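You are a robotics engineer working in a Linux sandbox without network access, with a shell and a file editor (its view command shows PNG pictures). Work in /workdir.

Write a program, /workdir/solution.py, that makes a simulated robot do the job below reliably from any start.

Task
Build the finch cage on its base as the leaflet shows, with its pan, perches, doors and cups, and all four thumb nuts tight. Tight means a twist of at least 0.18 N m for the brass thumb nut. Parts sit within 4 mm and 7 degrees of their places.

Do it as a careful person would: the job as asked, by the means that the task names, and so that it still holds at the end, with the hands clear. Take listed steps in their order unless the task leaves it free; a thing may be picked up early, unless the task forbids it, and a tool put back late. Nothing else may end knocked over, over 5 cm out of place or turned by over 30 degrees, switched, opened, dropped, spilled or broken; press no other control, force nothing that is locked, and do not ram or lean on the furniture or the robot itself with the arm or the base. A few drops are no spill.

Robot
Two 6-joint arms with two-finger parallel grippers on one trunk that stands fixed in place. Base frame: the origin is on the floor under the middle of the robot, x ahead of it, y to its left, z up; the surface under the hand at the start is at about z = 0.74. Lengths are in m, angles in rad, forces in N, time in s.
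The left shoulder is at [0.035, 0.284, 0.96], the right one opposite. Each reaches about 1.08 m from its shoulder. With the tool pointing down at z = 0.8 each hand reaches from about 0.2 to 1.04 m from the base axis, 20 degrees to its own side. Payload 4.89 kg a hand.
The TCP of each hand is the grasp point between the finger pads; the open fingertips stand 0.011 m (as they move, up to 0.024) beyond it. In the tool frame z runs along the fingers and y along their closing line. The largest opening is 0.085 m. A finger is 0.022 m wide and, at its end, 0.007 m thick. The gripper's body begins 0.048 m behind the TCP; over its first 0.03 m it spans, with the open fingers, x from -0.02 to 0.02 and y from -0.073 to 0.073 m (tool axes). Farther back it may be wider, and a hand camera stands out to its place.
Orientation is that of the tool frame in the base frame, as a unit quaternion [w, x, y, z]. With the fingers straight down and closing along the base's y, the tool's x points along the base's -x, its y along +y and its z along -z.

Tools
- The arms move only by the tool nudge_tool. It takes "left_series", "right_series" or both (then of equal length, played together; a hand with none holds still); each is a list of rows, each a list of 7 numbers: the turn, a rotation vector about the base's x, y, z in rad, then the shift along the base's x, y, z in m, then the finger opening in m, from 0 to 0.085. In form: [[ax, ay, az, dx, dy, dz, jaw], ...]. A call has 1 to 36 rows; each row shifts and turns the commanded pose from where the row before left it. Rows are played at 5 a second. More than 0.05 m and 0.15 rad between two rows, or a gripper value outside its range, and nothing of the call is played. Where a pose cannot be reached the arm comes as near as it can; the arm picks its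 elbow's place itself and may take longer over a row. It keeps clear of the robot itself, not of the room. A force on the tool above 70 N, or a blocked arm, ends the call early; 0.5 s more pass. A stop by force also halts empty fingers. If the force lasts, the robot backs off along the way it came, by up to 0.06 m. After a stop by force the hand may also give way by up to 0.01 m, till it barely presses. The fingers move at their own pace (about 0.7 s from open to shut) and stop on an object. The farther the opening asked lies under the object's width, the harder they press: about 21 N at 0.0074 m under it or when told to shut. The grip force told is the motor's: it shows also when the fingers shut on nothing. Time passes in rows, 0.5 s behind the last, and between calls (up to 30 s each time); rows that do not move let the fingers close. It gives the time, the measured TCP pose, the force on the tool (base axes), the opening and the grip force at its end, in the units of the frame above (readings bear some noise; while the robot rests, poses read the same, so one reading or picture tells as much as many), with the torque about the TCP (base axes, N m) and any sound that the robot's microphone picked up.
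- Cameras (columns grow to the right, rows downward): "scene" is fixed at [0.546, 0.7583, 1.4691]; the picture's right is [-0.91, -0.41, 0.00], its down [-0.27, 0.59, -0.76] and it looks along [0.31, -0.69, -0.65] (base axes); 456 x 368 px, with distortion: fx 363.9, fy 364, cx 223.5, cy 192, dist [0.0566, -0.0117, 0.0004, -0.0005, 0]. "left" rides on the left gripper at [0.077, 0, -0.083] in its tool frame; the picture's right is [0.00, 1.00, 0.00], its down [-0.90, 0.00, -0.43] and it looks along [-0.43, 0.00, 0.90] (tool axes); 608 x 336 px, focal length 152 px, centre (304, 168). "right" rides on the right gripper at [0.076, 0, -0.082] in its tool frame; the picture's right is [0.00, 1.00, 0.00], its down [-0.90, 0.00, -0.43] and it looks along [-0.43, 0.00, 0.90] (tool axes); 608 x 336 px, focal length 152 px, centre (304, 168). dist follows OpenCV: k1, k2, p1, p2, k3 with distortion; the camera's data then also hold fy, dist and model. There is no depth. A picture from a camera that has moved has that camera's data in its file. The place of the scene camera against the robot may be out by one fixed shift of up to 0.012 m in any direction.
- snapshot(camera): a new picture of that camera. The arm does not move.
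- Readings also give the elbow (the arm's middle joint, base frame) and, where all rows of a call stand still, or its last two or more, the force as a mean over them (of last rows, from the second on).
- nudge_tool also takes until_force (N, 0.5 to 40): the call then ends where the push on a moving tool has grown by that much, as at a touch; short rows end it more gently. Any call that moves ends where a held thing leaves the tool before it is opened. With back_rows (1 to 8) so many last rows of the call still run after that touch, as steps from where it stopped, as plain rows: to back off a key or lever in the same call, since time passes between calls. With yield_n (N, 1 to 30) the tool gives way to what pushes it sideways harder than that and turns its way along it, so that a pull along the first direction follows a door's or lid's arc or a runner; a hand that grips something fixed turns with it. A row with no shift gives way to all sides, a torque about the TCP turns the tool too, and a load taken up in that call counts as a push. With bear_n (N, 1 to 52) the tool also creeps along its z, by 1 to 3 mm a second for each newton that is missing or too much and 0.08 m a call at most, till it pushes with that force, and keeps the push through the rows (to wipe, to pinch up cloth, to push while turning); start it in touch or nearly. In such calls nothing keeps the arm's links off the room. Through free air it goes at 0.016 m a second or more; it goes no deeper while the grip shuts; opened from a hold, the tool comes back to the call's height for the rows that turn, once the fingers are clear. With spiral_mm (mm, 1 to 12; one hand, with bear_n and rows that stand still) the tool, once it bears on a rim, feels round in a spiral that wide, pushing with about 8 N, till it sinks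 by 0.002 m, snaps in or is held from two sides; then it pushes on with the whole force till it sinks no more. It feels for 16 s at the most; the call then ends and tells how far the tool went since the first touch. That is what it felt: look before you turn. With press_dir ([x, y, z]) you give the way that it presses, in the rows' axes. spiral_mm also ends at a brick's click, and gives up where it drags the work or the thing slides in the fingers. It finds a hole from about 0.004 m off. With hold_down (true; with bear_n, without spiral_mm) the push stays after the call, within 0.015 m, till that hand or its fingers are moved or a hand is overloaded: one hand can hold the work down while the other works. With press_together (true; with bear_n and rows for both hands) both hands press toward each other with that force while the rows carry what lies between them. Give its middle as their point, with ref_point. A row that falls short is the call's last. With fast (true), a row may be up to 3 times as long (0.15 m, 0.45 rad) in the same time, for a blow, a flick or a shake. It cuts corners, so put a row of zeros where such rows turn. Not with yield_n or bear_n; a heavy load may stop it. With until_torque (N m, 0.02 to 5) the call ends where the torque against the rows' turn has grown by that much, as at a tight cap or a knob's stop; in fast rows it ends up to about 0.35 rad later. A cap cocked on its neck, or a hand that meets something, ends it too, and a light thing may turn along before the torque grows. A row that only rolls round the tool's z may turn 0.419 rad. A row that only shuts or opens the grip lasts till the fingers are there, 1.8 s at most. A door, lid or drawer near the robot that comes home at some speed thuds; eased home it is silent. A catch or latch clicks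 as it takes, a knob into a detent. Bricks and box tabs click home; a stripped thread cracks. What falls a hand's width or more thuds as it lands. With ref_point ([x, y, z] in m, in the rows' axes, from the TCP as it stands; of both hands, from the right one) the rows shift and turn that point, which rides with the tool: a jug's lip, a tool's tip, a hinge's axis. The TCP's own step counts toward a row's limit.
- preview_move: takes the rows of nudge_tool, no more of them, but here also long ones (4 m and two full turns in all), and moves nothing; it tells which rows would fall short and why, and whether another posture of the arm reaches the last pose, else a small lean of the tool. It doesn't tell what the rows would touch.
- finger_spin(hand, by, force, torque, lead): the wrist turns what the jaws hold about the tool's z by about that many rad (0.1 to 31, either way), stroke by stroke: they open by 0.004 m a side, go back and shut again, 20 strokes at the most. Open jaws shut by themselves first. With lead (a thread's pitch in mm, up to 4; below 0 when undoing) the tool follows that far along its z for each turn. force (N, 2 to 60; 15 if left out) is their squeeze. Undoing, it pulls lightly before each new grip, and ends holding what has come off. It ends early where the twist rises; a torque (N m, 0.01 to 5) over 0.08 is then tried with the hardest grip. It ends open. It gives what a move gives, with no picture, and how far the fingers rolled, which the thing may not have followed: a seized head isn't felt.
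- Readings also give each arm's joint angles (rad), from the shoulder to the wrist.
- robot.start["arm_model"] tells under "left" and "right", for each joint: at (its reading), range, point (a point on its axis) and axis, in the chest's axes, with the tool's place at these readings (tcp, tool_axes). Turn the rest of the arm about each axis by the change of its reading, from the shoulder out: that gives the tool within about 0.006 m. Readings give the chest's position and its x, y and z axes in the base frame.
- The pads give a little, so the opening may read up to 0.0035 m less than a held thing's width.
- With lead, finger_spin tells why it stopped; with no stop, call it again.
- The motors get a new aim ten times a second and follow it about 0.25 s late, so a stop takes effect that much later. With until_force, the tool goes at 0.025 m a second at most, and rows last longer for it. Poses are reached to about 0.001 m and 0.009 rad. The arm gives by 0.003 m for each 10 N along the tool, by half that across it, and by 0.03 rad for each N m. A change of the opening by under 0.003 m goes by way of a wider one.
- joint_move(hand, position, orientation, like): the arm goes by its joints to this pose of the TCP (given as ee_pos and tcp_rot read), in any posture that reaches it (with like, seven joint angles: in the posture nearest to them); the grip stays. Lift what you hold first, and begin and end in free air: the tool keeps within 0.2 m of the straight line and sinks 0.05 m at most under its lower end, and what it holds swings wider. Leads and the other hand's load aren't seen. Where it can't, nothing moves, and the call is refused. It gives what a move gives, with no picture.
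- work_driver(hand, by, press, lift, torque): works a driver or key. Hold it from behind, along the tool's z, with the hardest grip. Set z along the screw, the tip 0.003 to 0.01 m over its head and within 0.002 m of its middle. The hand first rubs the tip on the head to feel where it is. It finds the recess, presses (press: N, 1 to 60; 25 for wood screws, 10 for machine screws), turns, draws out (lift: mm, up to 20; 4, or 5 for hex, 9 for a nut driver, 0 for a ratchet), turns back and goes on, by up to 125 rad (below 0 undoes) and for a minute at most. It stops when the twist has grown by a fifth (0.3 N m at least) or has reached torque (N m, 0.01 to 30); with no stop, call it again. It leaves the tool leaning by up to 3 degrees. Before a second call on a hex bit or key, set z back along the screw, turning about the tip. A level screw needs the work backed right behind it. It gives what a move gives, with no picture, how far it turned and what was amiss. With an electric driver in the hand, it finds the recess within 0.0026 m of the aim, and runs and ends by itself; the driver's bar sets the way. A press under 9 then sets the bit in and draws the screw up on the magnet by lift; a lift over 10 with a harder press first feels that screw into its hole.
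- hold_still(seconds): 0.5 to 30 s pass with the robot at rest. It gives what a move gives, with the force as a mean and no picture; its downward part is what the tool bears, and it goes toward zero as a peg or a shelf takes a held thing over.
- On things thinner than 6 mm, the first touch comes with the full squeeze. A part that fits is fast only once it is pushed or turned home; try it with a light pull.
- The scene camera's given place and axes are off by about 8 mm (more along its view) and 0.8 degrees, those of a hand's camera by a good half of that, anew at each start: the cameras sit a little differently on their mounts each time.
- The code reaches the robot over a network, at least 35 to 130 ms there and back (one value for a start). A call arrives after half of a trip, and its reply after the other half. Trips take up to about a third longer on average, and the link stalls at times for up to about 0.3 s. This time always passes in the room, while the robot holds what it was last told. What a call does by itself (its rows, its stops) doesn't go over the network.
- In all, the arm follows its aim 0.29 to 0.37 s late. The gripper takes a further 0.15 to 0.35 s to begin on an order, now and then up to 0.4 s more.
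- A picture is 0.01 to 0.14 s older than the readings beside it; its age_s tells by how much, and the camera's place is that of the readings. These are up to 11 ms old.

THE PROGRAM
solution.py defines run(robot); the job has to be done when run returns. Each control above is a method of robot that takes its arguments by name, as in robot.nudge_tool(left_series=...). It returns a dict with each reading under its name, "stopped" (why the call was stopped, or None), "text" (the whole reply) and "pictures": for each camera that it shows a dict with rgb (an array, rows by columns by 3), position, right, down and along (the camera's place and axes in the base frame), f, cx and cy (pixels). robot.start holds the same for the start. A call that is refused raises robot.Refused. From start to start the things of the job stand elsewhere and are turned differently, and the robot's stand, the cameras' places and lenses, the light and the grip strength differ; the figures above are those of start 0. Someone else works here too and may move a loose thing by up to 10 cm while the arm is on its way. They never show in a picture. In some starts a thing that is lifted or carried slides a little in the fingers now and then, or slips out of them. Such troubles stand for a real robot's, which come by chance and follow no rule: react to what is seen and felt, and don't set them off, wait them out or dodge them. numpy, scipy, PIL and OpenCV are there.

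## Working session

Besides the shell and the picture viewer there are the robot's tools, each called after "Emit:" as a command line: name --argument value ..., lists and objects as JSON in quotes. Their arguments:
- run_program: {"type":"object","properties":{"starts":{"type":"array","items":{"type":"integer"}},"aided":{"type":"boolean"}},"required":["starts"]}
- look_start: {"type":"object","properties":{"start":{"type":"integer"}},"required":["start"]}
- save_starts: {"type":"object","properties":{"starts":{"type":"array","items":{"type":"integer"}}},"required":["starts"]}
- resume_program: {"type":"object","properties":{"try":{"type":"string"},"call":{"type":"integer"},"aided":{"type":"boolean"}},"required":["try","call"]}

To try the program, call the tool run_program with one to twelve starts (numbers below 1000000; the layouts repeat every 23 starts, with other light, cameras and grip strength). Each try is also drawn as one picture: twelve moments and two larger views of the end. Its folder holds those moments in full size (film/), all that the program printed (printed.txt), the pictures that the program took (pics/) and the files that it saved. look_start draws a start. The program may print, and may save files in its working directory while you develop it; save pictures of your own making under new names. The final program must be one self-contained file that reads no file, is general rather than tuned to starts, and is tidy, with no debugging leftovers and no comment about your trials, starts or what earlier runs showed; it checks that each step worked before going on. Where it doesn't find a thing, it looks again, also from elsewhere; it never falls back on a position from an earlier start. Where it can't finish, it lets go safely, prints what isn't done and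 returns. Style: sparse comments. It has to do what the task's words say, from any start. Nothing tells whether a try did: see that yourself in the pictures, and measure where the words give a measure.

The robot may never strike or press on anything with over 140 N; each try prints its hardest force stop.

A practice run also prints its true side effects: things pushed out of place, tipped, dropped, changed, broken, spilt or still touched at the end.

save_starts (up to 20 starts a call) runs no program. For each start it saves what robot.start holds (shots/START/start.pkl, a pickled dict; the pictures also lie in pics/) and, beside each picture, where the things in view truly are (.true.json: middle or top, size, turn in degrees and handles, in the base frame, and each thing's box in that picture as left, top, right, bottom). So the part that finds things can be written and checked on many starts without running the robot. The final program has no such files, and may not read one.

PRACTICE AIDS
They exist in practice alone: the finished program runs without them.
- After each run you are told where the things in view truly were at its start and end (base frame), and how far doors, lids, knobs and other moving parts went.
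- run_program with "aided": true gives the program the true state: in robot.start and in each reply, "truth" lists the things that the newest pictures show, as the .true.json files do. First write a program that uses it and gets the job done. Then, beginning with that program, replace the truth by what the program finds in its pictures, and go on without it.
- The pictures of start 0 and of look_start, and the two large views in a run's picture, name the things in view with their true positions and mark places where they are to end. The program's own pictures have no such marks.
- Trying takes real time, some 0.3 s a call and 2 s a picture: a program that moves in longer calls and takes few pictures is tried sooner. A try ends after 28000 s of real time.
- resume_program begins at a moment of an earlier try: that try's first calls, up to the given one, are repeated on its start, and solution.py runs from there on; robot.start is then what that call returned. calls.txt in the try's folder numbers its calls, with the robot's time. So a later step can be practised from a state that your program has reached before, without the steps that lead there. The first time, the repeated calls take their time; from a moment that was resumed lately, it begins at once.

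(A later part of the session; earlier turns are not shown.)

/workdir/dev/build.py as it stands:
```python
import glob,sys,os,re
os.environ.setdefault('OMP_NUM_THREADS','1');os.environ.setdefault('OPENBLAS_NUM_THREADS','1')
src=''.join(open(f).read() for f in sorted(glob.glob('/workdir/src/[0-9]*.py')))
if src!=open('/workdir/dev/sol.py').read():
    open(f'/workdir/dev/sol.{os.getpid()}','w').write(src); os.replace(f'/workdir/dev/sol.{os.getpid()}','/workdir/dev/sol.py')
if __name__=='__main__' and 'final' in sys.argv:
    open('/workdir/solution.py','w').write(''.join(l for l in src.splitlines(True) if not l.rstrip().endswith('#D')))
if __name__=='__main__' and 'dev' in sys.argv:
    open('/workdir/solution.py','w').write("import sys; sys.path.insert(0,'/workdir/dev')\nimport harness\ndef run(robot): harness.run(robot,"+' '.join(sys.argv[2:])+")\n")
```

```bash
cd /workdir; cat src/41_grips.py src/42_kinds.py; cat dev/harness.py
```

```text
# ---------------------------------------------------------------- ways to hold the parts

PAD = 11  # half the side of the square at a pad's tip
APPROACH = 0.05
NUT_WIDTH = 0.0256
GRIP = np.dtype([("tool", float, (4, 4)), ("held", float, (4, 4)), ("width", float), ("opening", float),
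                 ("cost", float), ("firm", bool), ("flat", bool)])


def pinches(point, down, closing, width, swings, best=0, cost=0, gaps=(7, 3.5), skews=(0,), floor=True, firm=True,
            flat=True):
    """Grips that come along `down`, swung about the closing line. With floor, the pads end at the
    point; without, they are centred on it. A skewed grip straightens the part as it lifts, from
    `tool` to `held`. Only firm grips serve for building; in flat ones the part cannot rock."""
    swing, flip, gap, skew = grid(swings, (0, 180), gaps, skews).T
    reach = PAD * (abs(np.sin(swing * DEG)) + abs(np.cos(swing * DEG))) * floor
    grips = np.zeros(len(swing), GRIP)
    grips["held"] = (shift((point - reach[:, None] * down) * MM) @ rot(closing, swing) @ pose(tool_axes(down, closing))
                     @ rot(Z, flip) @ mm(0, 0, PAD + 3 * (not floor) - fingertip(width * MM) / MM))
    grips["tool"] = about((point - 6 * down) * MM, rot(np.cross(down, closing), skew)) @ grips["held"]
    grips["width"], grips["opening"], grips["firm"], grips["flat"] = width * MM, (width + 2 * gap) * MM, firm, flat
    grips["cost"] = cost + ((swing - best) / 60) ** 2 + (skew / 22) ** 2 + 0.15 * (gaps[0] - gap)
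    return grips


def edge_pinches(width, height):
    grips = []
    for inward, half, length in ((-Z, height / 2, width), (Z, height / 2, width),
                                 (X, width / 2, height), (-X, width / 2, height)):
        for along in (-0.33, 0, 0.33):
            edge = height / 2 * Z - half * inward + along * length * np.cross(inward, Y)
            for depth, skews, cost in ((22, (0,), 0), (13, range(-36, 37, 12), 0.4)):
                grips.append(pinches(edge + depth * inward, inward, Y, 3, np.linspace(-90, 90, 9), gaps=(9,),
                                     cost=cost + abs(along), skews=skews, firm=inward[2] < 0))
    return grips


def pan_grips():
    return [pinches((x, 0, 2.5), -Z, Y, 24, (-15, 0, 15)) for x in (-15, -18)]


def post_grips():
    swings = [0, *range(15, 51, 5), *range(60, 136, 15)]
    return [pinches(z * Z, -Z, Y, 20, swings, best=35, cost=abs(z - 110) / 60, floor=False, firm=z > 80)
            for z in (25, 95, 110, 125, 135)] + [
        pinches((-8, 0, z), -X, Y, 20, range(-60, 46, 15), best=-45, cost=0.5, firm=z > 80) for z in (25, 95, 125)]


def bracket_grips():
    return [pinches((x, -3, 99), Y, X, 21.3, (-63, -57, -50, -40, -20, 0, 30), best=-50) for x in both(BRACKET_X)]


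def front_grips():
    return [pinches((0, 2.7, z), -Y, X, 38.2, (-30, 0, 20, 35, 45, 55, 62), best=40, gaps=(6,)) for z in (36, 42)]


def end_grips():
    return [pinches((0, 12, RING_Z), -Y, X, 40.8, range(-45, 46, 15), cost=1, firm=False, flat=False)]


def door_grips():
    knob = [pinches((0, 4, 44), -Y, closing, width, range(-60, 61, 15), best=35 * closing[0], firm=closing[0])
            for closing, width in ((X, 14), (Z, 17))]
    return knob + [pinches(8 * Y + 30 * Z + k * np.cross(closing, Y), Y, closing, 60, range(-90, 91, 15),
                           cost=abs(k) / 30, firm=False, flat=False) for closing in (X, Z) for k in (-15, 0, 15)]


def perch_grips():
    return [pinches((x, 0, -depth), -Z, Y, 10, range(-40, 41, 10), cost=abs(x) / 60 + (depth < 5), firm=abs(x) < 40)
            for x in (0, 15, 30, 45) for depth in (10, 3.9)]


def roof_grips():
    return [pinches(41.5 * Z, R @ -Z, R @ X, 15.6, range(-60, 61, 12), cost=(1 - R[2, 2]), floor=False, gaps=(8,),
                    flat=False) for R in rot(Y, range(0, 61, 12))[:, :3, :3]]


def nut_grips():
    return [pinches(z * Z, -Z, Y, NUT_WIDTH / MM, (0, 15, 30, 40, 50), cost=0.3 * z) for z in (1.8, 4.5, 7)]


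def cup_grips():
    return [pinches(z * Z, -Z, Y, width, swings, floor=False, firm=z > 20, cost=z < 20, flat=False)
            for z, width, swings in ((39, 43, range(0, 106, 15)), (6, 28.6, range(90, 181, 15)))]


class Kind:
    """A sort of part. Rests are the ways it can lie: (turn, height of its middle, play in tilt and
    height, share). Twins are the turns that leave it the same, lookalikes those that only keep its
    outline. Racks are the work board's holders for it."""

    def __init__(self, name, shape, middle, rests, grips, twins=(), lookalikes=(), cue=None, racks=()):
        self.name, self.shape, self.rests, self.cue, self.racks = name, shape, rests, cue, racks
        self.middle = mm(*middle)
        self.balls = shape.balls()
        self.size = norm(self.balls[:, :3] - at(self.middle)).max()
        self.twins, self.lookalikes = (about(at(self.middle), np.array([np.eye(4), *turns]))
                                       for turns in (twins, lookalikes))
        levers = norm(np.cross(np.eye(3)[:, None], self.balls[:, :3] - at(self.middle))).max(1)
        self.play = np.r_[1, 1, 1, np.minimum(0.06 / levers, 3)]  # mm and degrees that move it about a mm
        groups = [OUTLINE] if len(lookalikes) else [OUTLINE, TELLTALE]
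        self.outline = thinned(shape.marks[np.isin(shape.marks[:, 15], groups)], 48)
        self.grips, itself = np.concatenate(grips), Solids([(shape.boxes, np.eye(4))])
        for distance in (0, 0.012, 0.025):
            gaps = itself.gaps(gripper_balls(backed(self.grips["tool"], distance), self.grips["opening"]))
            self.grips = self.grips[spare_room(gaps) > 0]

    def centre(self, T):
        return at(T @ self.middle)

    def points(self, T):
        return carry(T, thinned(self.shape.marks, 24)[:, :3])

    def wobble(self, T):
        """How free the part's height and tilt are: hardly, if it sits squarely on a flat side."""
        return 0.1 if any(not tilt and norm(R[2, :3] - T[2, :3]) < 0.05 for R, _, tilt, *_ in self.rests) else 1

    def oddness(self, T):
        """How much more evidence it takes to believe in this pose than in the part's usual one."""
        return (self.rests[0][0] is LEVEL) * (min(norm(T[2, :3] - Z), 0.03) + 0.06 * (T[2, 2] < 0.1))

    def resting(self, cage, xy, random, rests):
        """Random poses from these rests with the middle over these points."""
        turns, *numbers = zip(*rests)
        height, tilt, play, share = np.array(numbers, float)
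        pick = random.choice(len(share), len(xy), p=share / share.sum())
        a, b, c, d = random.uniform(-1, 1, (4, len(xy)))
        tipped = rot(Z, 180 * a) @ rot(X, tilt[pick] * b) @ rot(Z, 180 * c) @ np.array(turns)[pick]
        return shift(ground(cage, xy, height[pick] + play[pick] * d)) @ tipped @ inv(self.middle)


def spare_room(gaps, reserve=1):
    """From the gaps of a hand's balls: the room around it, or 0 where it does not fit."""
    pads, rest = gaps[..., :PAD_BALLS].min(-1), gaps[..., PAD_BALLS:].min(-1)
    return np.where((pads > 0.002 * (reserve - 0.9)) & (rest > 0.0005 + 0.0025 * reserve), rest, 0)


LEVEL, FACE_DOWN, FACE_UP = np.eye(4), rot(X, -90), rot(X, 90)
FLIPS = [rot(axis, 180) for axis in (X, Y, Z)]
ALL_ROUND = range(15, 360, 15)
PANEL_RESTS = [(LEVEL, 69, 5, 0, 1), (FACE_DOWN, 16, 16, 10, 2)]
CUP_RESTS = [(LEVEL, 19, 0, 0, 1), (rot(X, 73), 19, 3, 2, 4), (FLIPS[0], 19, 0, 0, 0.5)]
NUT_RESTS = [(LEVEL, 8, 0, 0, 1), (LEVEL, 10, 55, 6, 3), (FACE_DOWN, 13, 20, 1, 1)]

PAN = Kind("pan", pan_shape(), (52, 0, 11), [(LEVEL, 11, 0, 0, 1), (LEVEL, 18, 14, 7, 1)], pan_grips())
POST = Kind("post", post_shape(), (0, 0, 72),
            [(LEVEL, 72, 0, 0, 1), (FACE_DOWN, 10, 0, 0, 1), (FACE_DOWN, 22, 18, 12, 1)], post_grips(),
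            twins=rot(Z, [90, 180, 270]))
BACK = Kind("back", back_shape(), (0, 0, 69), PANEL_RESTS, bracket_grips() + edge_pinches(188, 138),
            lookalikes=FLIPS, cue="mesh", racks=[mm(169.5, 333, 0) @ rot(Z, -90) @ rot(X, 2)])
FRONT = Kind("front", front_shape(), (0, 0, 69), PANEL_RESTS, front_grips() + bracket_grips() + edge_pinches(188, 138),
             lookalikes=FLIPS, cue="mesh", racks=[mm(95, 333, 0) @ rot(Z, 90) @ rot(X, -2)])
END = Kind("end", end_shape(), (0, 0, 69),
           [(FACE_DOWN, 40, 44, 12, 6), (rot(X, -58), 38, 2, 3, 1), (rot(X, -50), 45, 2, 3, 1),
            (FACE_UP, 10, 12, 9, 1), (LEVEL, 69, 8, 1, 1)],
           end_grips() + edge_pinches(118, 138), lookalikes=FLIPS, cue="mesh",
           racks=[mm(-131, 365 * s, 0) @ rot(Z, 90 - 90 * s) for s in both(1)])
DOOR = Kind("door", door_shape(), (0, 0, 30),
            [(FACE_DOWN, 21, 1, 1, 2), (rot(X, -60), 16, 2, 1, 2), (FACE_DOWN, 18, 50, 8, 5),
             (FACE_UP, 2, 1, 1, 1), (LEVEL, 30, 5, 1, 1)], door_grips(),
            lookalikes=[a @ b for a in (LEVEL, FLIPS[2]) for b in rot(Y, [0, 90, 180, 270])][1:], cue="red")
PERCH = Kind("perch", perch_shape(), (0, 0, 0), [(LEVEL, 5, 0, 0, 1), (LEVEL, 15, 20, 9, 1)], perch_grips(),
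             twins=[a @ b for a in (LEVEL, FLIPS[2]) for b in rot(X, [0, *ALL_ROUND])][1:],
             racks=[mm(x, -265, 17) @ rot(Z, 90) for x in (-156, -91)])
ROOF = Kind("roof", roof_shape(), (0, 0, 7), [(LEVEL, 7, 0, 0, 2), (LEVEL, 18, 12, 10, 1)], roof_grips(),
            twins=FLIPS[2:], cue="mesh")
NUT = Kind("thumb nut", nut_shape(), (0, 0, 8), NUT_RESTS, nut_grips(), rot(Z, ALL_ROUND), cue="yellow")
SEED_CUP = Kind("yellow cup", cup_shape(), (0, 0, 19), CUP_RESTS, cup_grips(), rot(Z, ALL_ROUND), cue="yellow")
WATER_CUP = Kind("blue cup", cup_shape(), (0, 0, 19), CUP_RESTS, cup_grips(), rot(Z, ALL_ROUND), cue="blue")
KIT = {PAN: 1, POST: 4, FRONT: 1, BACK: 1, PERCH: 2, ROOF: 1, DOOR: 2, END: 2, SEED_CUP: 1, WATER_CUP: 1, NUT: 4}


class Part:
    def __init__(self, kind):
        self.kind, self.T, self.built = kind, None, False
        self.fell_from = None
        self.misses = []  # tool poses at which taking it failed


class Seat:
    """A part's place in the cage's frame. The part waits at `hover` before the mouth, goes in along `way`
    over `run` mm and is surely caught after `catch` mm. The mouth is felt for in steps of `slop` mm, sooner
    along y than along x by the factor `bias`. A nut still stands proud by its `thread` when it is in."""

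    def __init__(self, name, kind, T, run, slop, catch=10, way=-Z, hover=(0, 0, 22), bias=1, host=None, thread=0):
        self.name, self.kind, self.T, self.way, self.host = name, kind, T, way, host
        self.run, self.slop, self.catch = run * MM, slop * MM, catch * MM
        self.hover = np.array(hover) * MM - self.run * way
        spots = sorted(grid(range(-2, 3), range(-2, 3)), key=lambda spot: norm(spot * (bias, 1)))
        self.probes = self.slop * np.array(spots[:3] + spots[:1] + spots[3:13])
        self.thread = self.proud = thread * MM
        self.part, self.done = None, False

    def vacate(self):
        part, self.part, self.proud = self.part, None, self.thread
        part.built, part.fell_from = False, part.kind.centre(part.T)


def leaflet():
    """The steps in their order, each a list of seats that may be filled in any order."""
    def pair(name, kind, place, *entry, **more):
        return [Seat(name.format(side), kind, place(s), *entry, **more) for side, s in SIDES.items()]

    rows, wall = (("rear", ROD_X), ("front", -ROD_X)), POST_TOP - RAIL
    front = Seat("front", FRONT, mm(-ROD_X, 0, RAIL) @ rot(Z, 90), wall, 1.2, hover=(0, 0, 30), bias=0.7)
    return [
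        [Seat("pan", PAN, mm(-83, 0, PAN_FLOOR + 1.3), 125, 1.5, 14, way=unit(X - 0.022 * Z), hover=(-12, 0, 15))],
        *[pair(row + " {} post", POST, lambda s: mm(x, s * ROD_Y, RECESS), ROD_TOP - RECESS, 1.5, 16) for row, x in rows],
        [Seat("back", BACK, mm(ROD_X, 0, RAIL) @ rot(Z, -90), wall, 1.2, hover=(-8, 0, 30), bias=0.7)],
        [front],
        pair("{} end", END, lambda s: mm(0, s * ROD_Y, RAIL) @ rot(Z, 90 - 90 * s), wall, 1.2,
             hover=(0, 0, 30), bias=1.4),
        pair("{} perch", PERCH, lambda s: mm(0, s * BRACKET_X, RAIL + BRACKET_Z + 5), 46, 1.5, 12),
        pair("{} door", DOOR, lambda s: front.T @ mm(s * DOOR_X, 4.2, DOOR_Z), 57, 1.1, 13,
             hover=(-55, 0, 15), bias=1.8, host=front),
        [Seat("roof", ROOF, mm(0, 0, POST_TOP), ROD_TOP - POST_TOP, 1.2)],
        *[pair(row + " {} thumb nut", NUT, lambda s: mm(x, s * ROD_Y, ROOF_TOP), 3, 1, 1.4, thread=6)
          for row, x in rows],
        *[[Seat(kind.name, kind, mm(0, s * (ROD_Y + RING_Y), 89), 21, 2.5, hover=(0, 22 * s, 10))]
          for kind, s in ((SEED_CUP, 1), (WATER_CUP, -1))]]
# development wrapper: logging, checkpoints, resume
import build,sol,pickle,glob,time,os,traceback
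from sol import *
cv2.setNumThreads(1)
F=None; NOW=[0.0]; CALLS=[0]; QUIET=False
def fmt(a):
    if isinstance(a,(float,np.floating)): return f'{a:.2f}'
    if isinstance(a,np.ndarray): return fmt(float(a)) if a.ndim==0 else '['+' '.join(f'{v:.1f}' for v in a.ravel())+']'
    return str(a)
def log(*a): print(f'{CALLS[0]}',*map(fmt,a),file=F,flush=True)
def log_move(s,h,path,rep,opt):
    if QUIET: return
    C=s.cage if s.cage is not None else np.eye(4)
    extra=[l[:160] for l in rep.get('text','').split('\n') if l and not l.startswith(('hardest','left_','right_','chest','time_s','left joints','right joints','stopped'))]
    st=rep['stopped']; st='' if not st else 'F!' if 'force on the tool changed' in st else 'T!' if 'torque grew' in st else 'STOP '+st[15:100]
    log('  mv',f"{NOW[0]:.0f}s",h.name[0],len(path)-1,''.join(k[0]+k[-5:][0]+str(v) for k,v in opt.items() if k!='yield_n'),at(inv(C)@h.T)*1e3,'e',(at(h.T)-at(path[-1]))*1e3,apart(h.T,path[-1])[1]/DEG,'F',h.force,f'w{h.width*1e3:.1f}',st,*['NOTE '+e for e in extra])
    if h.held and TRUTH:
        D=[t for t in TRUTH if h.held.kind.name.split()[0] in t['name'].split() and t.get('centre')]; m=boxmid(h.held.kind,h.T@h.grip)
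        if D:
            c=carry(inv(h.T),np.array([min(D,key=lambda t:norm(m-t['centre']))['centre']]))[0]*1e3; k=(id(h.held),h.name)
            if INH.get('k')==k and 2.2<norm(c-INH['c'])<40: log('MOVED in hand',c-INH['c'],'down is',-h.T[2,:3]); INH['c']=c
            if INH.get('k')!=k and norm(carry(h.T,c[None]*MM)[0]-m)<.02 and len(path)>3: INH.update(k=k,c=c)
    if h.held and not INH.get('f') : INH['f']=1; log('gripforce',rep[h.name+'_gripper_force'])
TRUTH=[]; INH={}
def boxmid(kind,T):
    B=kind.shape.boxes; return carry(T,((B[:,:3]-B[:,3:6]).min(0)+(B[:,:3]+B[:,3:6]).max(0))[None]/2)[0]
def err(kind,T):
    D=[boxmid(kind,T)-t['centre'] for t in TRUTH if kind.name.split()[0] in t['name'].split() and t.get('centre')]
    return 'E'+str((min(D,key=norm)*1e3).round().astype(int).tolist()) if D else ''
def show_slip(pivot,T,U):
    D=inv(pivot)@U@inv(T)@pivot; return fmt(np.r_[at(D)*1e3,rotvec(D)/DEG])
def log_measure(s,h,views):
    if not QUIET: pickle.dump(dict(call=CALLS[0],hand=h.name,T=h.T,width=h.width,views=[(v.call,v.balls) for v in views],state=state(s),truth=list(TRUTH)),open('meas.pkl','ab'))
_snap=Rig.snap
def snap(s,h):
    v=_snap(s,h); v.call=CALLS[0]; return v
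Rig.snap=snap
def show(s,kind,score,T): return '-' if T is None else f"{score:.2f}{(kind.centre(inv(s.cage)@T)*1e3).round().astype(int).tolist()}t{np.arccos(min(1,T[2,2]))/DEG:.0f}{err(kind,T)}".replace(' ','')
def show_grip(s,g,T): return f"at{fmt(at(g['held'])*1e3)} z{fmt(g['held'][:3,2])} skew{apart(g['tool'],g['held'])[1]/DEG:.0f} open{g['opening']*1e3:.0f} world z{fmt((T@g['tool'])[:3,2])} x{fmt((T@g['tool'])[:3,0])}"
class Enough(BaseException): pass
UNTIL=[None]; LIMIT=[1e9]; DONE=[-1]; GUARD=[130]
def state(b):
    P=b.parts; ix=lambda p: None if p is None else P.index(p)
    return dict(calls=CALLS[0],cage=b.cage,parts=[{k:v for k,v in vars(p).items() if k!='kind'} for p in P],seats=[(ix(s.part),s.done,s.proud) for s in b.seats],
        hands=[(h.jaw,h.lens.mount,h.lens.board,ix(h.held),h.grip,h.hold,h.anchor) for h in b.hands])
def restore(b,d):
    P=b.parts; b.cage=d['cage']; b.unseen=[]; CALLS[0]=d['calls']
    for p,v in zip(P,d['parts']): vars(p).update(v)
    for s,(i,done,proud) in zip(b.seats,d['seats']): s.part=None if i is None else P[i]; s.done=done; s.proud=proud
    for h,v in zip(b.hands,d['hands']): h.jaw,h.lens.mount,h.lens.board,i,h.grip,h.hold,h.anchor=v; h.held=None if i is None else P[i]
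CK={}
def key(b): return (round(NOW[0],1),*np.r_[at(b.hands[0].T),at(b.hands[1].T)].round(3))
def checkpoint(b,seats):
    log('==',seats[0].name,f'{NOW[0]:.0f}s cpu{time.process_time():.0f}')
    if not QUIET:
        CK[CALLS[0]]=(key(b),state(b)); pickle.dump(CK,open('ck.pkl','wb'))
    if sum(s.done for s in b.seats)>DONE[0] and not QUIET: DONE[0]=sum(s.done for s in b.seats); LIMIT[0]=CALLS[0]+GUARD[0]+90*(seats[0].kind is NUT)
    if UNTIL[0] and UNTIL[0] in seats[0].name: raise Enough
for n in ('log','log_measure','show_slip','log_move','show','show_grip','checkpoint'): setattr(sol,n,globals()[n])
class Spy:
    def __init__(s,r): s.r=r; s.start=dict(r.start); s.Refused=r.Refused
    def __getattr__(s,n):
        def call(**kw):
            CALLS[0]+=1; rep=getattr(s.r,n)(**kw); NOW[0]=rep.get('time_s',NOW[0])
            if CALLS[0]>LIMIT[0]: log('GUARD'); raise Enough
            if rep.get('truth'): TRUTH[:]=rep['truth']; print(CALLS[0],[(t['name'],t.get('centre'),t.get('yaw'),t.get('tilt')) for t in rep['truth']],file=open('truth.txt','a'))
            return rep
        return call
def run(robot,until=None,resume=None,then=None,guard=130):
    global F
    F=open('log.txt','w'); UNTIL[0]=until; GUARD[0]=guard; robot=Spy(robot)
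    if resume and 'left_ee_pos' not in robot.start: robot.start=robot.hold_still(seconds=0.5); extra=1
    else: extra=0
    b=Builder(robot)
    try:
        try:
            if resume: restore(b,pickle.load(open(f'/workdir/runs/{resume[0]}/ck.pkl','rb'))[resume[1]][1]); CALLS[0]+=extra
            else: b.survey()
            if then: then(b)
            else: b.build()
        except Trouble as t: log('GIVEUP',t)
        b.withdraw()
    except Enough: pass
    except Exception: log('CRASH',traceback.format_exc())
    import resource
    log('END',f'{NOW[0]:.0f}s cpu{time.process_time():.0f} mem{resource.getrusage(0).ru_maxrss//1024}','missing',[s.name for s in b.seats if not s.done][:2])
```

```bash
cd /workdir; awk '$1>=478 && $1<=622' runs/020_start12/log.txt | cut -c1-190
```

```text
478 == rear left thumb nut 0s cpu1
479   mv 931s r 14  [-241.4 -330.5 308.4] e [-0.1 -3.1 -0.3] 0.24 F [0.0 -0.1 0.4] w26.8 
480   mv 935s l 13  [67.0 267.6 54.7] e [-3.6 0.4 0.8] 0.30 F [-1.4 0.3 0.0] w59.6 
482   mv 940s l 21  [62.8 205.8 82.0] e [3.7 0.3 -0.5] 0.21 F [0.1 0.0 -0.2] w59.6 
483 track thumb nut 0.80[59,210,9]t1
483 pick thumb nut left 1.58 at[6.5 0.0 28.1] z[-0.5 0.0 -0.9] skew0 open40 world z[0.3 -0.4 -0.9] x[0.5 -0.7 0.5]
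484   mv 947s l 29  [40.1 235.4 72.2] e [-1.0 -0.3 -0.4] 0.16 F [-0.4 0.0 -0.3] w39.8 
485 confirm 0.79 True 0.78[59,210,9]t1
486   mv 950s l 10 uf4 [55.5 215.5 29.0] e [0.4 -0.2 -0.2] 0.18 F [-0.6 -0.6 0.7] w39.8 
487   mv 951s l 1  [55.5 215.5 29.1] e [0.0 0.0 0.1] 0.43 F [0.2 0.5 1.2] w25.2 
488   mv 953s l 5  [54.5 216.0 69.0] e [-1.0 0.5 -0.1] 0.00 F [0.3 0.1 -0.9] w25.2 
488 gripforce 25.40
488 put rear left thumb nut left tool z [0.5 0.0 -0.9] x [0.9 0.0 0.5]
490   mv 963s l 43  [59.2 99.1 240.7] e [0.4 -0.9 -0.3] 0.32 F [-0.1 0.1 0.0] w25.2 
491   mv 969s r 22  [25.1 4.1 358.4] e [1.2 2.0 2.3] 0.22 F [-0.5 -0.3 0.0] w59.6 
493 inhand 2 0.78 [-0.6 0.1 -0.6 -0.0 -0.1 -0.0]  0.78 [-0.2 0.0 -1.2 -0.0 -0.8 -0.0] [65,99,221]t0
493 base 0.68 0.78 [-1.2 -0.9 -0.0]
494   mv 971s l 4 uf3 [60.2 99.7 222.4] e [0.6 -0.4 -0.4] 0.35 F [0.3 -0.2 -0.1] w25.2 
495   mv 972s l 1  [59.2 100.7 223.4] e [-0.4 0.6 0.6] 0.38 F [0.7 1.1 -0.8] w25.2 
496   mv 974s l 7 uf2.5 [59.7 101.0 218.5] e [0.1 0.9 4.1] 0.39 F [0.5 2.2 -1.2] w25.2 F!
496 probe 0 0.29 [65,101,199]t0
497   mv 974s l 1  [60.1 100.5 223.6] e [0.4 -0.5 -0.2] 0.16 F [-0.4 0.4 -1.0] w25.2 
498   mv 975s l 1 uf3 [58.3 100.3 223.8] e [-0.3 0.2 1.0] 0.32 F [-0.1 1.3 -0.3] w25.2 
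499   mv 977s l 8 uf2.5 [58.7 100.5 218.8] e [0.1 0.4 4.4] 0.31 F [2.5 -0.1 0.8] w25.2 F!
499 probe 1 -0.01 [64,100,199]t0
500   mv 978s l 1  [58.7 100.4 223.6] e [0.0 -0.1 -0.2] 0.16 F [0.6 0.5 -0.6] w25.2 
501   mv 979s l 1 uf3 [58.9 98.8 224.0] e [-0.7 -0.3 1.2] 0.32 F [1.0 0.7 -0.9] w25.2 
502   mv 980s l 1  [59.6 99.6 222.1] e [0.0 0.5 -0.7] 0.41 F [0.7 -1.0 -0.3] w25.2 
503   mv 981s l 6 uf2.5 [60.5 98.9 219.9] e [0.9 -0.2 5.5] 0.33 F [0.1 0.5 0.5] w25.2 F!
503 probe 2 -1.11 [66,99,200]t0
504   mv 982s l 1  [60.6 99.0 223.8] e [0.1 0.1 0.0] 0.11 F [-0.1 0.1 -0.3] w25.2 
505   mv 983s l 1 uf3 [59.7 99.9 223.6] e [0.1 -0.2 0.1] 0.32 F [-0.7 -0.5 -0.3] w25.2 
506   mv 985s l 7 uf2.5 [59.9 100.7 218.2] e [0.3 0.6 3.1] 0.44 F [0.6 0.5 -0.1] w25.2 F!
506 probe 3 0.59 [65,101,198]t0
507   mv 986s l 1  [59.9 100.5 224.7] e [0.0 -0.2 0.9] 0.11 F [0.6 0.2 -0.1] w25.2 
509 inhand 2 0.75 [-0.6 0.0 -0.6 -0.0 -0.1 -0.0]  0.80 [-0.1 0.1 -1.4 -0.0 -0.9 -0.0] [65,100,205]t0
509 base 0.63 0.75 [-1.0 -0.9 -0.0]
510   mv 987s l 1 uf3 [59.4 101.6 222.4] e [-0.2 0.5 -0.4] 0.32 F [-0.1 0.8 -0.6] w25.2 
511   mv 988s l 1  [60.1 100.7 222.4] e [0.5 -0.4 -0.4] 0.35 F [0.2 0.3 -0.7] w25.2 
512   mv 990s l 7 uf2.5 [59.6 101.3 217.1] e [-0.0 0.2 2.7] 0.35 F [0.6 0.5 1.0] w25.2 F!
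512 probe 4 1.69 [65,101,197]t0
512 left 1.31
513   mv 991s l 1 uo0.2 [59.4 102.3 216.7] e [-0.4 0.3 -0.4] 0.19 F [0.6 -0.7 -2.2] w25.2 
514   mv 992s l 1  [59.6 102.2 217.9] e [0.2 -0.1 1.2] 0.00 F [0.5 0.0 -0.3] w36.4 
515   mv 994s l 5  [36.2 106.8 260.4] e [1.0 1.4 -1.1] 0.00 F [0.1 -0.1 0.2] w36.4 
515 sweep left 17 [0.5 0.4 -0.8]
516   mv 999s r 22  [-240.8 -326.4 308.7] e [0.5 1.0 0.0] 0.07 F [-0.4 0.2 -0.2] w59.6 
517   mv 1006s l 32  [57.8 93.6 239.2] e [-1.2 -0.6 0.8] 0.18 F [-0.9 -0.1 -0.8] w36.4 
518   mv 1008s l 5 uf4 [58.3 94.2 216.7] e [-0.7 -0.0 0.3] 0.44 F [-1.0 -0.3 0.0] w36.4 
519   mv 1009s l 1  [58.4 94.6 216.0] e [0.1 0.4 -0.7] 0.71 F [-2.2 0.5 -0.7] w25.5 
520   mv 1011s l 6 ffTrueuo0.2 [63.6 109.4 216.2] e [-0.6 1.1 0.1] 0.40 F [4.4 3.5 0.2] w25.2 
521   mv 1015s l 7 ffTrue [59.8 93.4 215.8] e [0.8 -0.8 -0.3] 0.25 F [0.7 0.0 -0.1] w36.5 
522   mv 1016s l 1  [58.6 94.2 216.5] e [-1.2 0.8 0.7] 0.26 F [-3.7 2.4 0.6] w25.6 
523   mv 1018s l 6 ffTrueuo0.2 [65.2 109.8 216.2] e [1.0 1.5 0.5] 0.48 F [-5.9 7.7 0.9] w25.0 
524   mv 1022s l 7 ffTrue [58.9 91.8 214.2] e [-0.1 -2.4 -1.5] 0.20 F [-0.7 0.2 -1.0] w36.3 
525   mv 1023s l 1  [58.6 92.9 214.2] e [-0.3 1.1 0.0] 0.23 F [-5.0 4.0 1.3] w25.7 
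526   mv 1025s l 6 ffTrueuo0.2 [64.6 110.1 215.5] e [0.4 1.8 0.1] 0.56 F [-5.1 7.3 0.5] w25.4 
527   mv 1029s l 7 ffTrue [59.0 90.9 216.2] e [0.0 -3.3 0.8] 0.57 F [0.8 -0.4 0.2] w36.3 
528   mv 1030s l 1  [57.9 92.8 215.8] e [-1.1 1.9 -0.4] 0.49 F [-5.2 3.8 0.7] w25.8 
529   mv 1032s l 6 ffTrueuo0.2 [65.2 109.4 214.4] e [1.0 1.1 -0.6] 0.79 F [-5.6 6.1 1.0] w25.2 
530   mv 1035s l 7 ffTrue [58.8 91.6 216.1] e [-0.2 -2.6 1.1] 0.48 F [0.1 0.4 -0.1] w36.4 
531   mv 1037s l 1  [58.1 92.9 216.0] e [-0.7 1.3 -0.1] 0.28 F [-4.8 4.0 0.2] w25.6 
532   mv 1038s l 6 ffTrueuo0.2 [64.8 109.9 214.6] e [0.6 1.6 -0.0] 0.39 F [-4.5 5.2 2.9] w25.2 
533   mv 1042s l 7 ffTrue [60.5 91.9 214.6] e [1.5 -2.3 -0.0] 0.46 F [0.2 -0.7 -0.4] w36.6 
534   mv 1044s l 1  [59.7 94.5 215.2] e [-0.8 2.6 0.6] 0.48 F [-4.6 4.6 0.0] w25.6 
535   mv 1046s l 6 ffTrueuo0.2 [65.2 108.9 214.2] e [1.0 0.6 -0.1] 0.63 F [-1.4 5.3 -0.1] w25.4 
536   mv 1049s l 7 ffTrue [58.8 92.5 213.4] e [-0.2 -1.7 -0.9] 0.30 F [0.8 0.2 -0.7] w36.4 
537   mv 1050s l 1  [58.3 93.4 213.9] e [-0.5 0.9 0.5] 0.23 F [-3.3 1.9 -0.2] w25.6 
538   mv 1052s l 6 ffTrueuo0.2 [65.1 109.8 213.1] e [0.9 1.5 -0.8] 0.37 F [-2.2 6.3 -1.4] w25.3 
539   mv 1055s l 7 ffTrue [57.8 90.7 213.3] e [-1.2 -3.5 -0.6] 0.15 F [-0.3 0.8 -1.1] w36.3 
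540   mv 1057s l 1  [56.9 92.1 213.8] e [-0.9 1.4 0.5] 0.15 F [-4.7 3.2 0.8] w25.6 
541   mv 1059s l 6 ffTrueuo0.2 [65.7 110.2 212.7] e [1.5 1.9 -0.9] 0.17 F [-5.5 6.6 0.0] w25.0 
542   mv 1063s l 7 ffTrue [58.6 91.3 215.8] e [-0.4 -2.9 2.2] 0.36 F [-0.3 0.2 0.6] w36.3 
543   mv 1064s l 1  [57.5 92.5 216.3] e [-1.1 1.2 0.5] 0.26 F [-4.0 3.1 0.1] w25.8 
544   mv 1066s l 6 ffTrueuo0.2 [65.3 109.4 213.8] e [1.1 1.1 0.6] 0.22 F [-5.0 4.5 4.5] w25.2 
545   mv 1069s l 7 ffTrue [59.6 91.5 210.9] e [0.6 -2.7 -2.3] 0.11 F [0.2 0.1 1.3] w36.4 
546   mv 1071s l 1  [58.9 93.4 211.4] e [-0.7 1.9 0.5] 0.38 F [-5.4 4.4 0.1] w25.5 
547   mv 1073s l 6 ffTrueuo0.2 [64.9 109.8 211.8] e [0.7 1.5 -1.1] 0.59 F [-1.6 5.3 -2.5] w25.1 
548   mv 1076s l 7 ffTrue [59.5 92.5 213.7] e [0.5 -1.7 0.8] 0.36 F [0.7 0.4 -0.7] w36.6 
549   mv 1078s l 1  [58.5 93.8 214.2] e [-1.0 1.3 0.5] 0.23 F [-4.9 3.3 -0.2] w25.7 
550   mv 1079s l 6 ffTrueuo0.2 [65.2 108.4 212.5] e [1.0 0.1 -0.0] 0.15 F [-2.6 5.7 4.2] w24.9 
551   mv 1082s l 7 ffTrue [59.8 91.7 211.8] e [0.8 -2.5 -0.7] 0.20 F [-0.9 0.0 -0.1] w36.2 
552   mv 1084s l 1  [58.6 93.1 212.7] e [-1.2 1.4 0.9] 0.16 F [-4.6 3.5 1.6] w25.5 
553   mv 1086s l 6 ffTrueuo0.2 [64.7 110.0 211.2] e [0.5 1.7 -1.0] 0.60 F [0.5 3.5 1.6] w25.5 
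554   mv 1090s l 7 ffTrue [58.6 91.0 211.1] e [-0.4 -3.2 -1.1] 0.79 F [0.3 0.1 0.5] w36.4 
555   mv 1091s l 1  [57.6 92.2 211.6] e [-1.0 1.2 0.5] 0.15 F [-5.5 4.4 0.6] w25.6 
556   mv 1093s l 6 ffTrueuo0.2 [64.9 110.2 210.0] e [0.7 1.9 -1.8] 0.62 F [-0.5 4.8 0.8] w25.5 
557   mv 1096s l 7 ffTrue [59.2 91.4 213.1] e [0.2 -2.8 1.3] 0.61 F [-0.1 0.2 -0.2] w36.8 
558   mv 1098s l 1  [58.0 92.8 212.5] e [-1.2 1.4 -0.6] 0.34 F [-4.4 4.4 0.5] w25.6 
559   mv 1100s l 6 ffTrueuo0.2 [64.8 109.6 210.8] e [0.6 1.3 -0.6] 0.35 F [-1.9 4.8 0.7] w25.3 
560   mv 1104s l 7 ffTrue [58.8 92.0 211.0] e [-0.2 -2.2 -0.4] 0.33 F [0.4 -0.4 0.4] w36.7 
561   mv 1105s l 1  [58.0 92.9 212.2] e [-0.8 0.9 1.2] 0.19 F [-4.0 3.4 -0.4] w25.5 
562   mv 1107s l 6 ffTrueuo0.2 [65.1 109.7 210.6] e [0.9 1.4 -0.5] 0.47 F [-0.6 4.0 0.2] w25.0 
563   mv 1110s l 7 ffTrue [60.2 92.4 210.5] e [1.2 -1.8 -0.6] 0.46 F [-0.2 -0.2 0.0] w36.3 
564   mv 1112s l 1  [59.4 93.7 211.0] e [-0.8 1.3 0.5] 0.28 F [-4.9 5.1 1.2] w25.7 
565   mv 1114s l 6 ffTrueuo0.2 [65.4 108.8 209.7] e [1.2 0.5 -1.0] 0.61 F [-4.9 3.2 -0.1] w25.3 
566   mv 1117s l 7 ffTrue [58.2 92.1 211.5] e [-0.8 -2.1 0.8] 0.63 F [-1.0 0.5 0.1] w36.6 
567   mv 1118s l 1  [57.7 93.0 212.0] e [-0.5 0.9 0.5] 0.16 F [-3.4 0.8 0.0] w25.7 
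568   mv 1121s l 6 ffTrueuo0.2 [65.1 110.0 210.4] e [0.9 1.7 -0.0] 0.44 F [-3.9 4.6 2.2] w25.0 
569   mv 1124s l 7 ffTrue [57.7 92.9 210.2] e [-1.3 -1.3 -0.2] 0.33 F [0.9 -0.4 -0.3] w36.5 
570   mv 1125s l 1  [57.8 92.7 209.7] e [0.1 -0.2 -0.5] 0.44 F [-2.1 2.0 -0.7] w25.4 
571   mv 1127s l 6 ffTrueuo0.2 [65.2 109.4 208.8] e [1.0 1.1 -1.6] 0.60 F [-2.6 2.3 -0.1] w25.5 
572   mv 1130s l 7 ffTrue [59.3 92.9 211.7] e [0.3 -1.3 1.3] 0.85 F [-0.2 -0.3 -0.7] w36.6 
573   mv 1131s l 1  [58.5 93.6 211.9] e [-0.8 0.7 0.2] 0.16 F [-2.6 1.4 -0.1] w25.1 
574   mv 1132s l 6 ffTrueuo0.2 [60.1 96.4 211.2] e [-4.0 -12.0 0.8] 122.59 F [2.7 1.1 0.1] w25.1 T!
575   mv 1134s l 2 ffTrue [57.5 92.1 210.3] e [-1.5 -2.1 -0.1] 0.63 F [-0.7 -0.3 -0.1] w36.4 
576   mv 1134s l 1  [59.0 94.5 210.9] e [0.0 0.3 0.5] 0.35 F [0.4 0.9 -0.9] w36.4 
577   mv 1136s l 1  [59.0 94.7 210.8] e [0.0 0.2 -0.1] 0.00 F [0.0 -0.5 0.1] w25.8 
578   mv 1140s l 13 uo0.28 [58.7 97.6 210.8] e [1.1 0.6 0.0] 0.35 F [1.6 1.2 -0.9] w26.2 
578 twist 0.28 False 19.42 [-6.0 -8.0 18.0]
579   mv 1143s l 13 uo0.22 [58.1 99.8 210.9] e [-0.1 -0.0 0.1] 0.29 F [0.0 0.2 0.2] w25.3 
579 twist 0.22 False 19.44 [1.0 3.0 13.0]
580   mv 1146s l 6  [58.6 93.1 210.8] e [-0.4 -1.1 0.4] 0.54 F [0.7 0.5 0.5] w36.7 
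581   mv 1147s l 1  [58.2 93.3 209.9] e [-0.4 0.2 -0.9] 0.11 F [-2.9 2.1 0.2] w26.1 
582   mv 1149s l 6 ffTrueuo0.2 [57.7 105.0 211.4] e [-6.4 -3.4 1.0] 49.19 F [3.1 -2.1 -0.4] w25.7 T!
583   mv 1152s l 5 ffTrue [60.2 95.2 209.5] e [1.2 1.0 -0.9] 0.84 F [0.3 -0.2 0.3] w36.4 
584   mv 1153s l 1  [58.9 94.3 209.5] e [-0.1 0.1 -0.9] 0.37 F [-1.0 -0.3 0.4] w36.4 
585   mv 1154s l 1  [58.9 94.5 209.8] e [0.0 0.2 0.3] 0.64 F [-0.6 1.4 1.8] w26.0 
586   mv 1158s l 13 uo0.28 [57.8 96.6 209.7] e [0.4 -0.3 -0.1] 3.36 F [0.1 0.9 1.1] w25.3 T!
586 twist 0.28 True 16.15 [7.0 4.0 0.0]
587   mv 1159s l 13 uo0.22 [57.6 96.7 209.7] e [0.5 -2.5 0.0] 18.87 F [0.5 -0.8 -0.3] w25.3 T!
587 twist 0.22 True 0.64 [3.0 -2.0 -7.0]
587 tight at -0.72
588   mv 1160s l 1  [57.6 96.6 209.7] e [0.0 -0.1 0.0] 0.49 F [-0.4 0.2 -0.7] w36.6 
589   mv 1161s l 3  [57.2 96.1 235.8] e [-0.4 -0.5 1.1] 0.00 F [0.2 0.0 -0.1] w36.6 
591 check rear left thumb nut 0.70 [1.2 0.6 0.4] [-1.6 1.6 0.0] [65,100,190]t0
591 == rear right thumb nut 1161s cpu4
592   mv 1165s l 13  [-240.9 430.0 308.4] e [-2.3 -2.6 -0.4] 0.29 F [-0.3 0.1 0.1] w36.6 
593   mv 1168s r 10  [-21.4 -217.5 54.2] e [-0.9 0.5 0.6] 0.27 F [-0.8 -0.2 0.3] w59.6 
595   mv 1172s r 19  [-66.4 -225.2 80.2] e [1.4 -1.9 -0.5] 0.32 F [-0.4 0.0 -0.1] w59.6 
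596 track thumb nut 0.72[-53,-167,8]t2
596 pick thumb nut right 1.10 at[3.4 0.0 27.8] z[-0.3 0.0 -1.0] skew0 open40 world z[0.1 0.3 -1.0] x[-0.4 -0.9 -0.3]
597   mv 1180s r 32  [-59.3 -182.7 75.0] e [-0.4 0.3 -1.2] 0.24 F [0.1 0.3 0.0] w39.5 
598 confirm 0.70 True 0.49[-52,-167,8]t2
599   mv 1183s r 10 uf4 [-53.0 -170.5 27.2] e [0.6 -0.2 -0.9] 0.13 F [-0.6 -0.1 0.7] w39.5 
600   mv 1184s r 1  [-53.1 -170.5 27.4] e [-0.1 0.0 0.2] 0.00 F [-0.7 0.1 0.1] w25.4 
601   mv 1186s r 5  [-53.6 -170.8 67.7] e [-0.5 -0.3 0.3] 0.16 F [-0.1 0.2 -0.6] w25.4 
601 put rear right thumb nut right tool z [0.2 0.2 -1.0] x [-0.7 -0.7 -0.3]
602   mv 1189s r 12  [63.7 -100.7 241.5] e [1.1 1.7 1.4] 0.31 F [-0.5 -0.7 -0.6] w25.4 
603   mv 1195s l 20  [-8.0 12.4 329.7] e [3.0 1.7 -0.6] 0.47 F [0.5 0.2 -0.6] w60.3 
605 inhand 2 0.54 [-6.3 0.0 6.2 0.0 0.2 0.0] SLID 0.68 [-6.3 0.0 6.2 0.0 0.2 0.0] [71,-93,218]t0
605 base 0.62 0.72 [1.3 0.2 0.0]
606   mv 1197s r 4 uf3 [57.6 -107.9 226.5] e [0.4 -0.1 0.0] 0.17 F [-0.3 0.1 -0.9] w25.4 
607   mv 1199s r 7 uf2.5 [56.2 -107.8 218.1] e [-1.0 0.0 0.0] 0.10 F [-0.3 -0.4 -0.6] w25.4 
607 probe 0 4.36 [64,-100,195]t0
607 left -1.36
608   mv 1202s r 11 uo0.2 [57.1 -91.1 217.9] e [0.3 0.3 -0.2] 0.11 F [0.2 -1.1 3.3] w25.4 
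609   mv 1203s r 1  [57.1 -91.1 217.0] e [0.0 0.0 -0.9] 0.00 F [0.5 0.7 0.4] w36.3 
610   mv 1205s r 5  [47.0 -82.6 265.7] e [-0.5 -0.4 0.5] 0.16 F [-1.0 0.0 -0.1] w36.3 
610 sweep right 20 [-0.0 0.5 -0.9]
611   mv 1210s l 20  [-238.6 433.2 307.1] e [-0.1 0.6 -1.7] 0.37 F [-0.1 0.2 0.2] w60.3 
612   mv 1214s r 21  [66.3 -105.5 239.2] e [1.0 1.0 -0.1] 0.27 F [-0.7 0.3 -0.2] w36.3 
613   mv 1216s r 5 uf4 [65.3 -106.2 216.8] e [0.0 0.3 -0.5] 0.27 F [0.6 0.0 -1.0] w36.3 
614   mv 1218s r 1  [65.3 -106.2 216.7] e [0.0 0.0 -0.1] 0.49 F [-0.3 -0.9 -0.2] w13.4 
615   mv 1219s r 1  [65.3 -106.2 216.8] e [0.0 0.0 0.1] 0.51 F [-0.1 -0.7 0.1] w36.5 
616   mv 1220s r 3  [65.4 -106.7 241.4] e [0.1 -0.5 -0.4] 0.00 F [-0.2 -0.9 -0.6] w36.5 
616 TROUBLE the rear right thumb nut does not get tight
616 == rear right thumb nut 1220s cpu5
617   mv 1222s r 4  [70.2 -78.0 267.8] e [1.0 -1.0 1.4] 0.30 F [-0.9 -0.4 0.6] w60.2 
619   mv 1226s r 13  [83.3 -43.4 242.1] e [-1.5 2.7 -0.8] 0.42 F [-0.6 -0.1 -0.1] w60.2 
620 track thumb nut 0.21[66,-102,196]t0
621   mv 1228s r 7  [88.2 -93.0 287.1] e [1.2 -0.9 -1.1] 0.47 F [0.2 0.2 0.3] w60.2 
```

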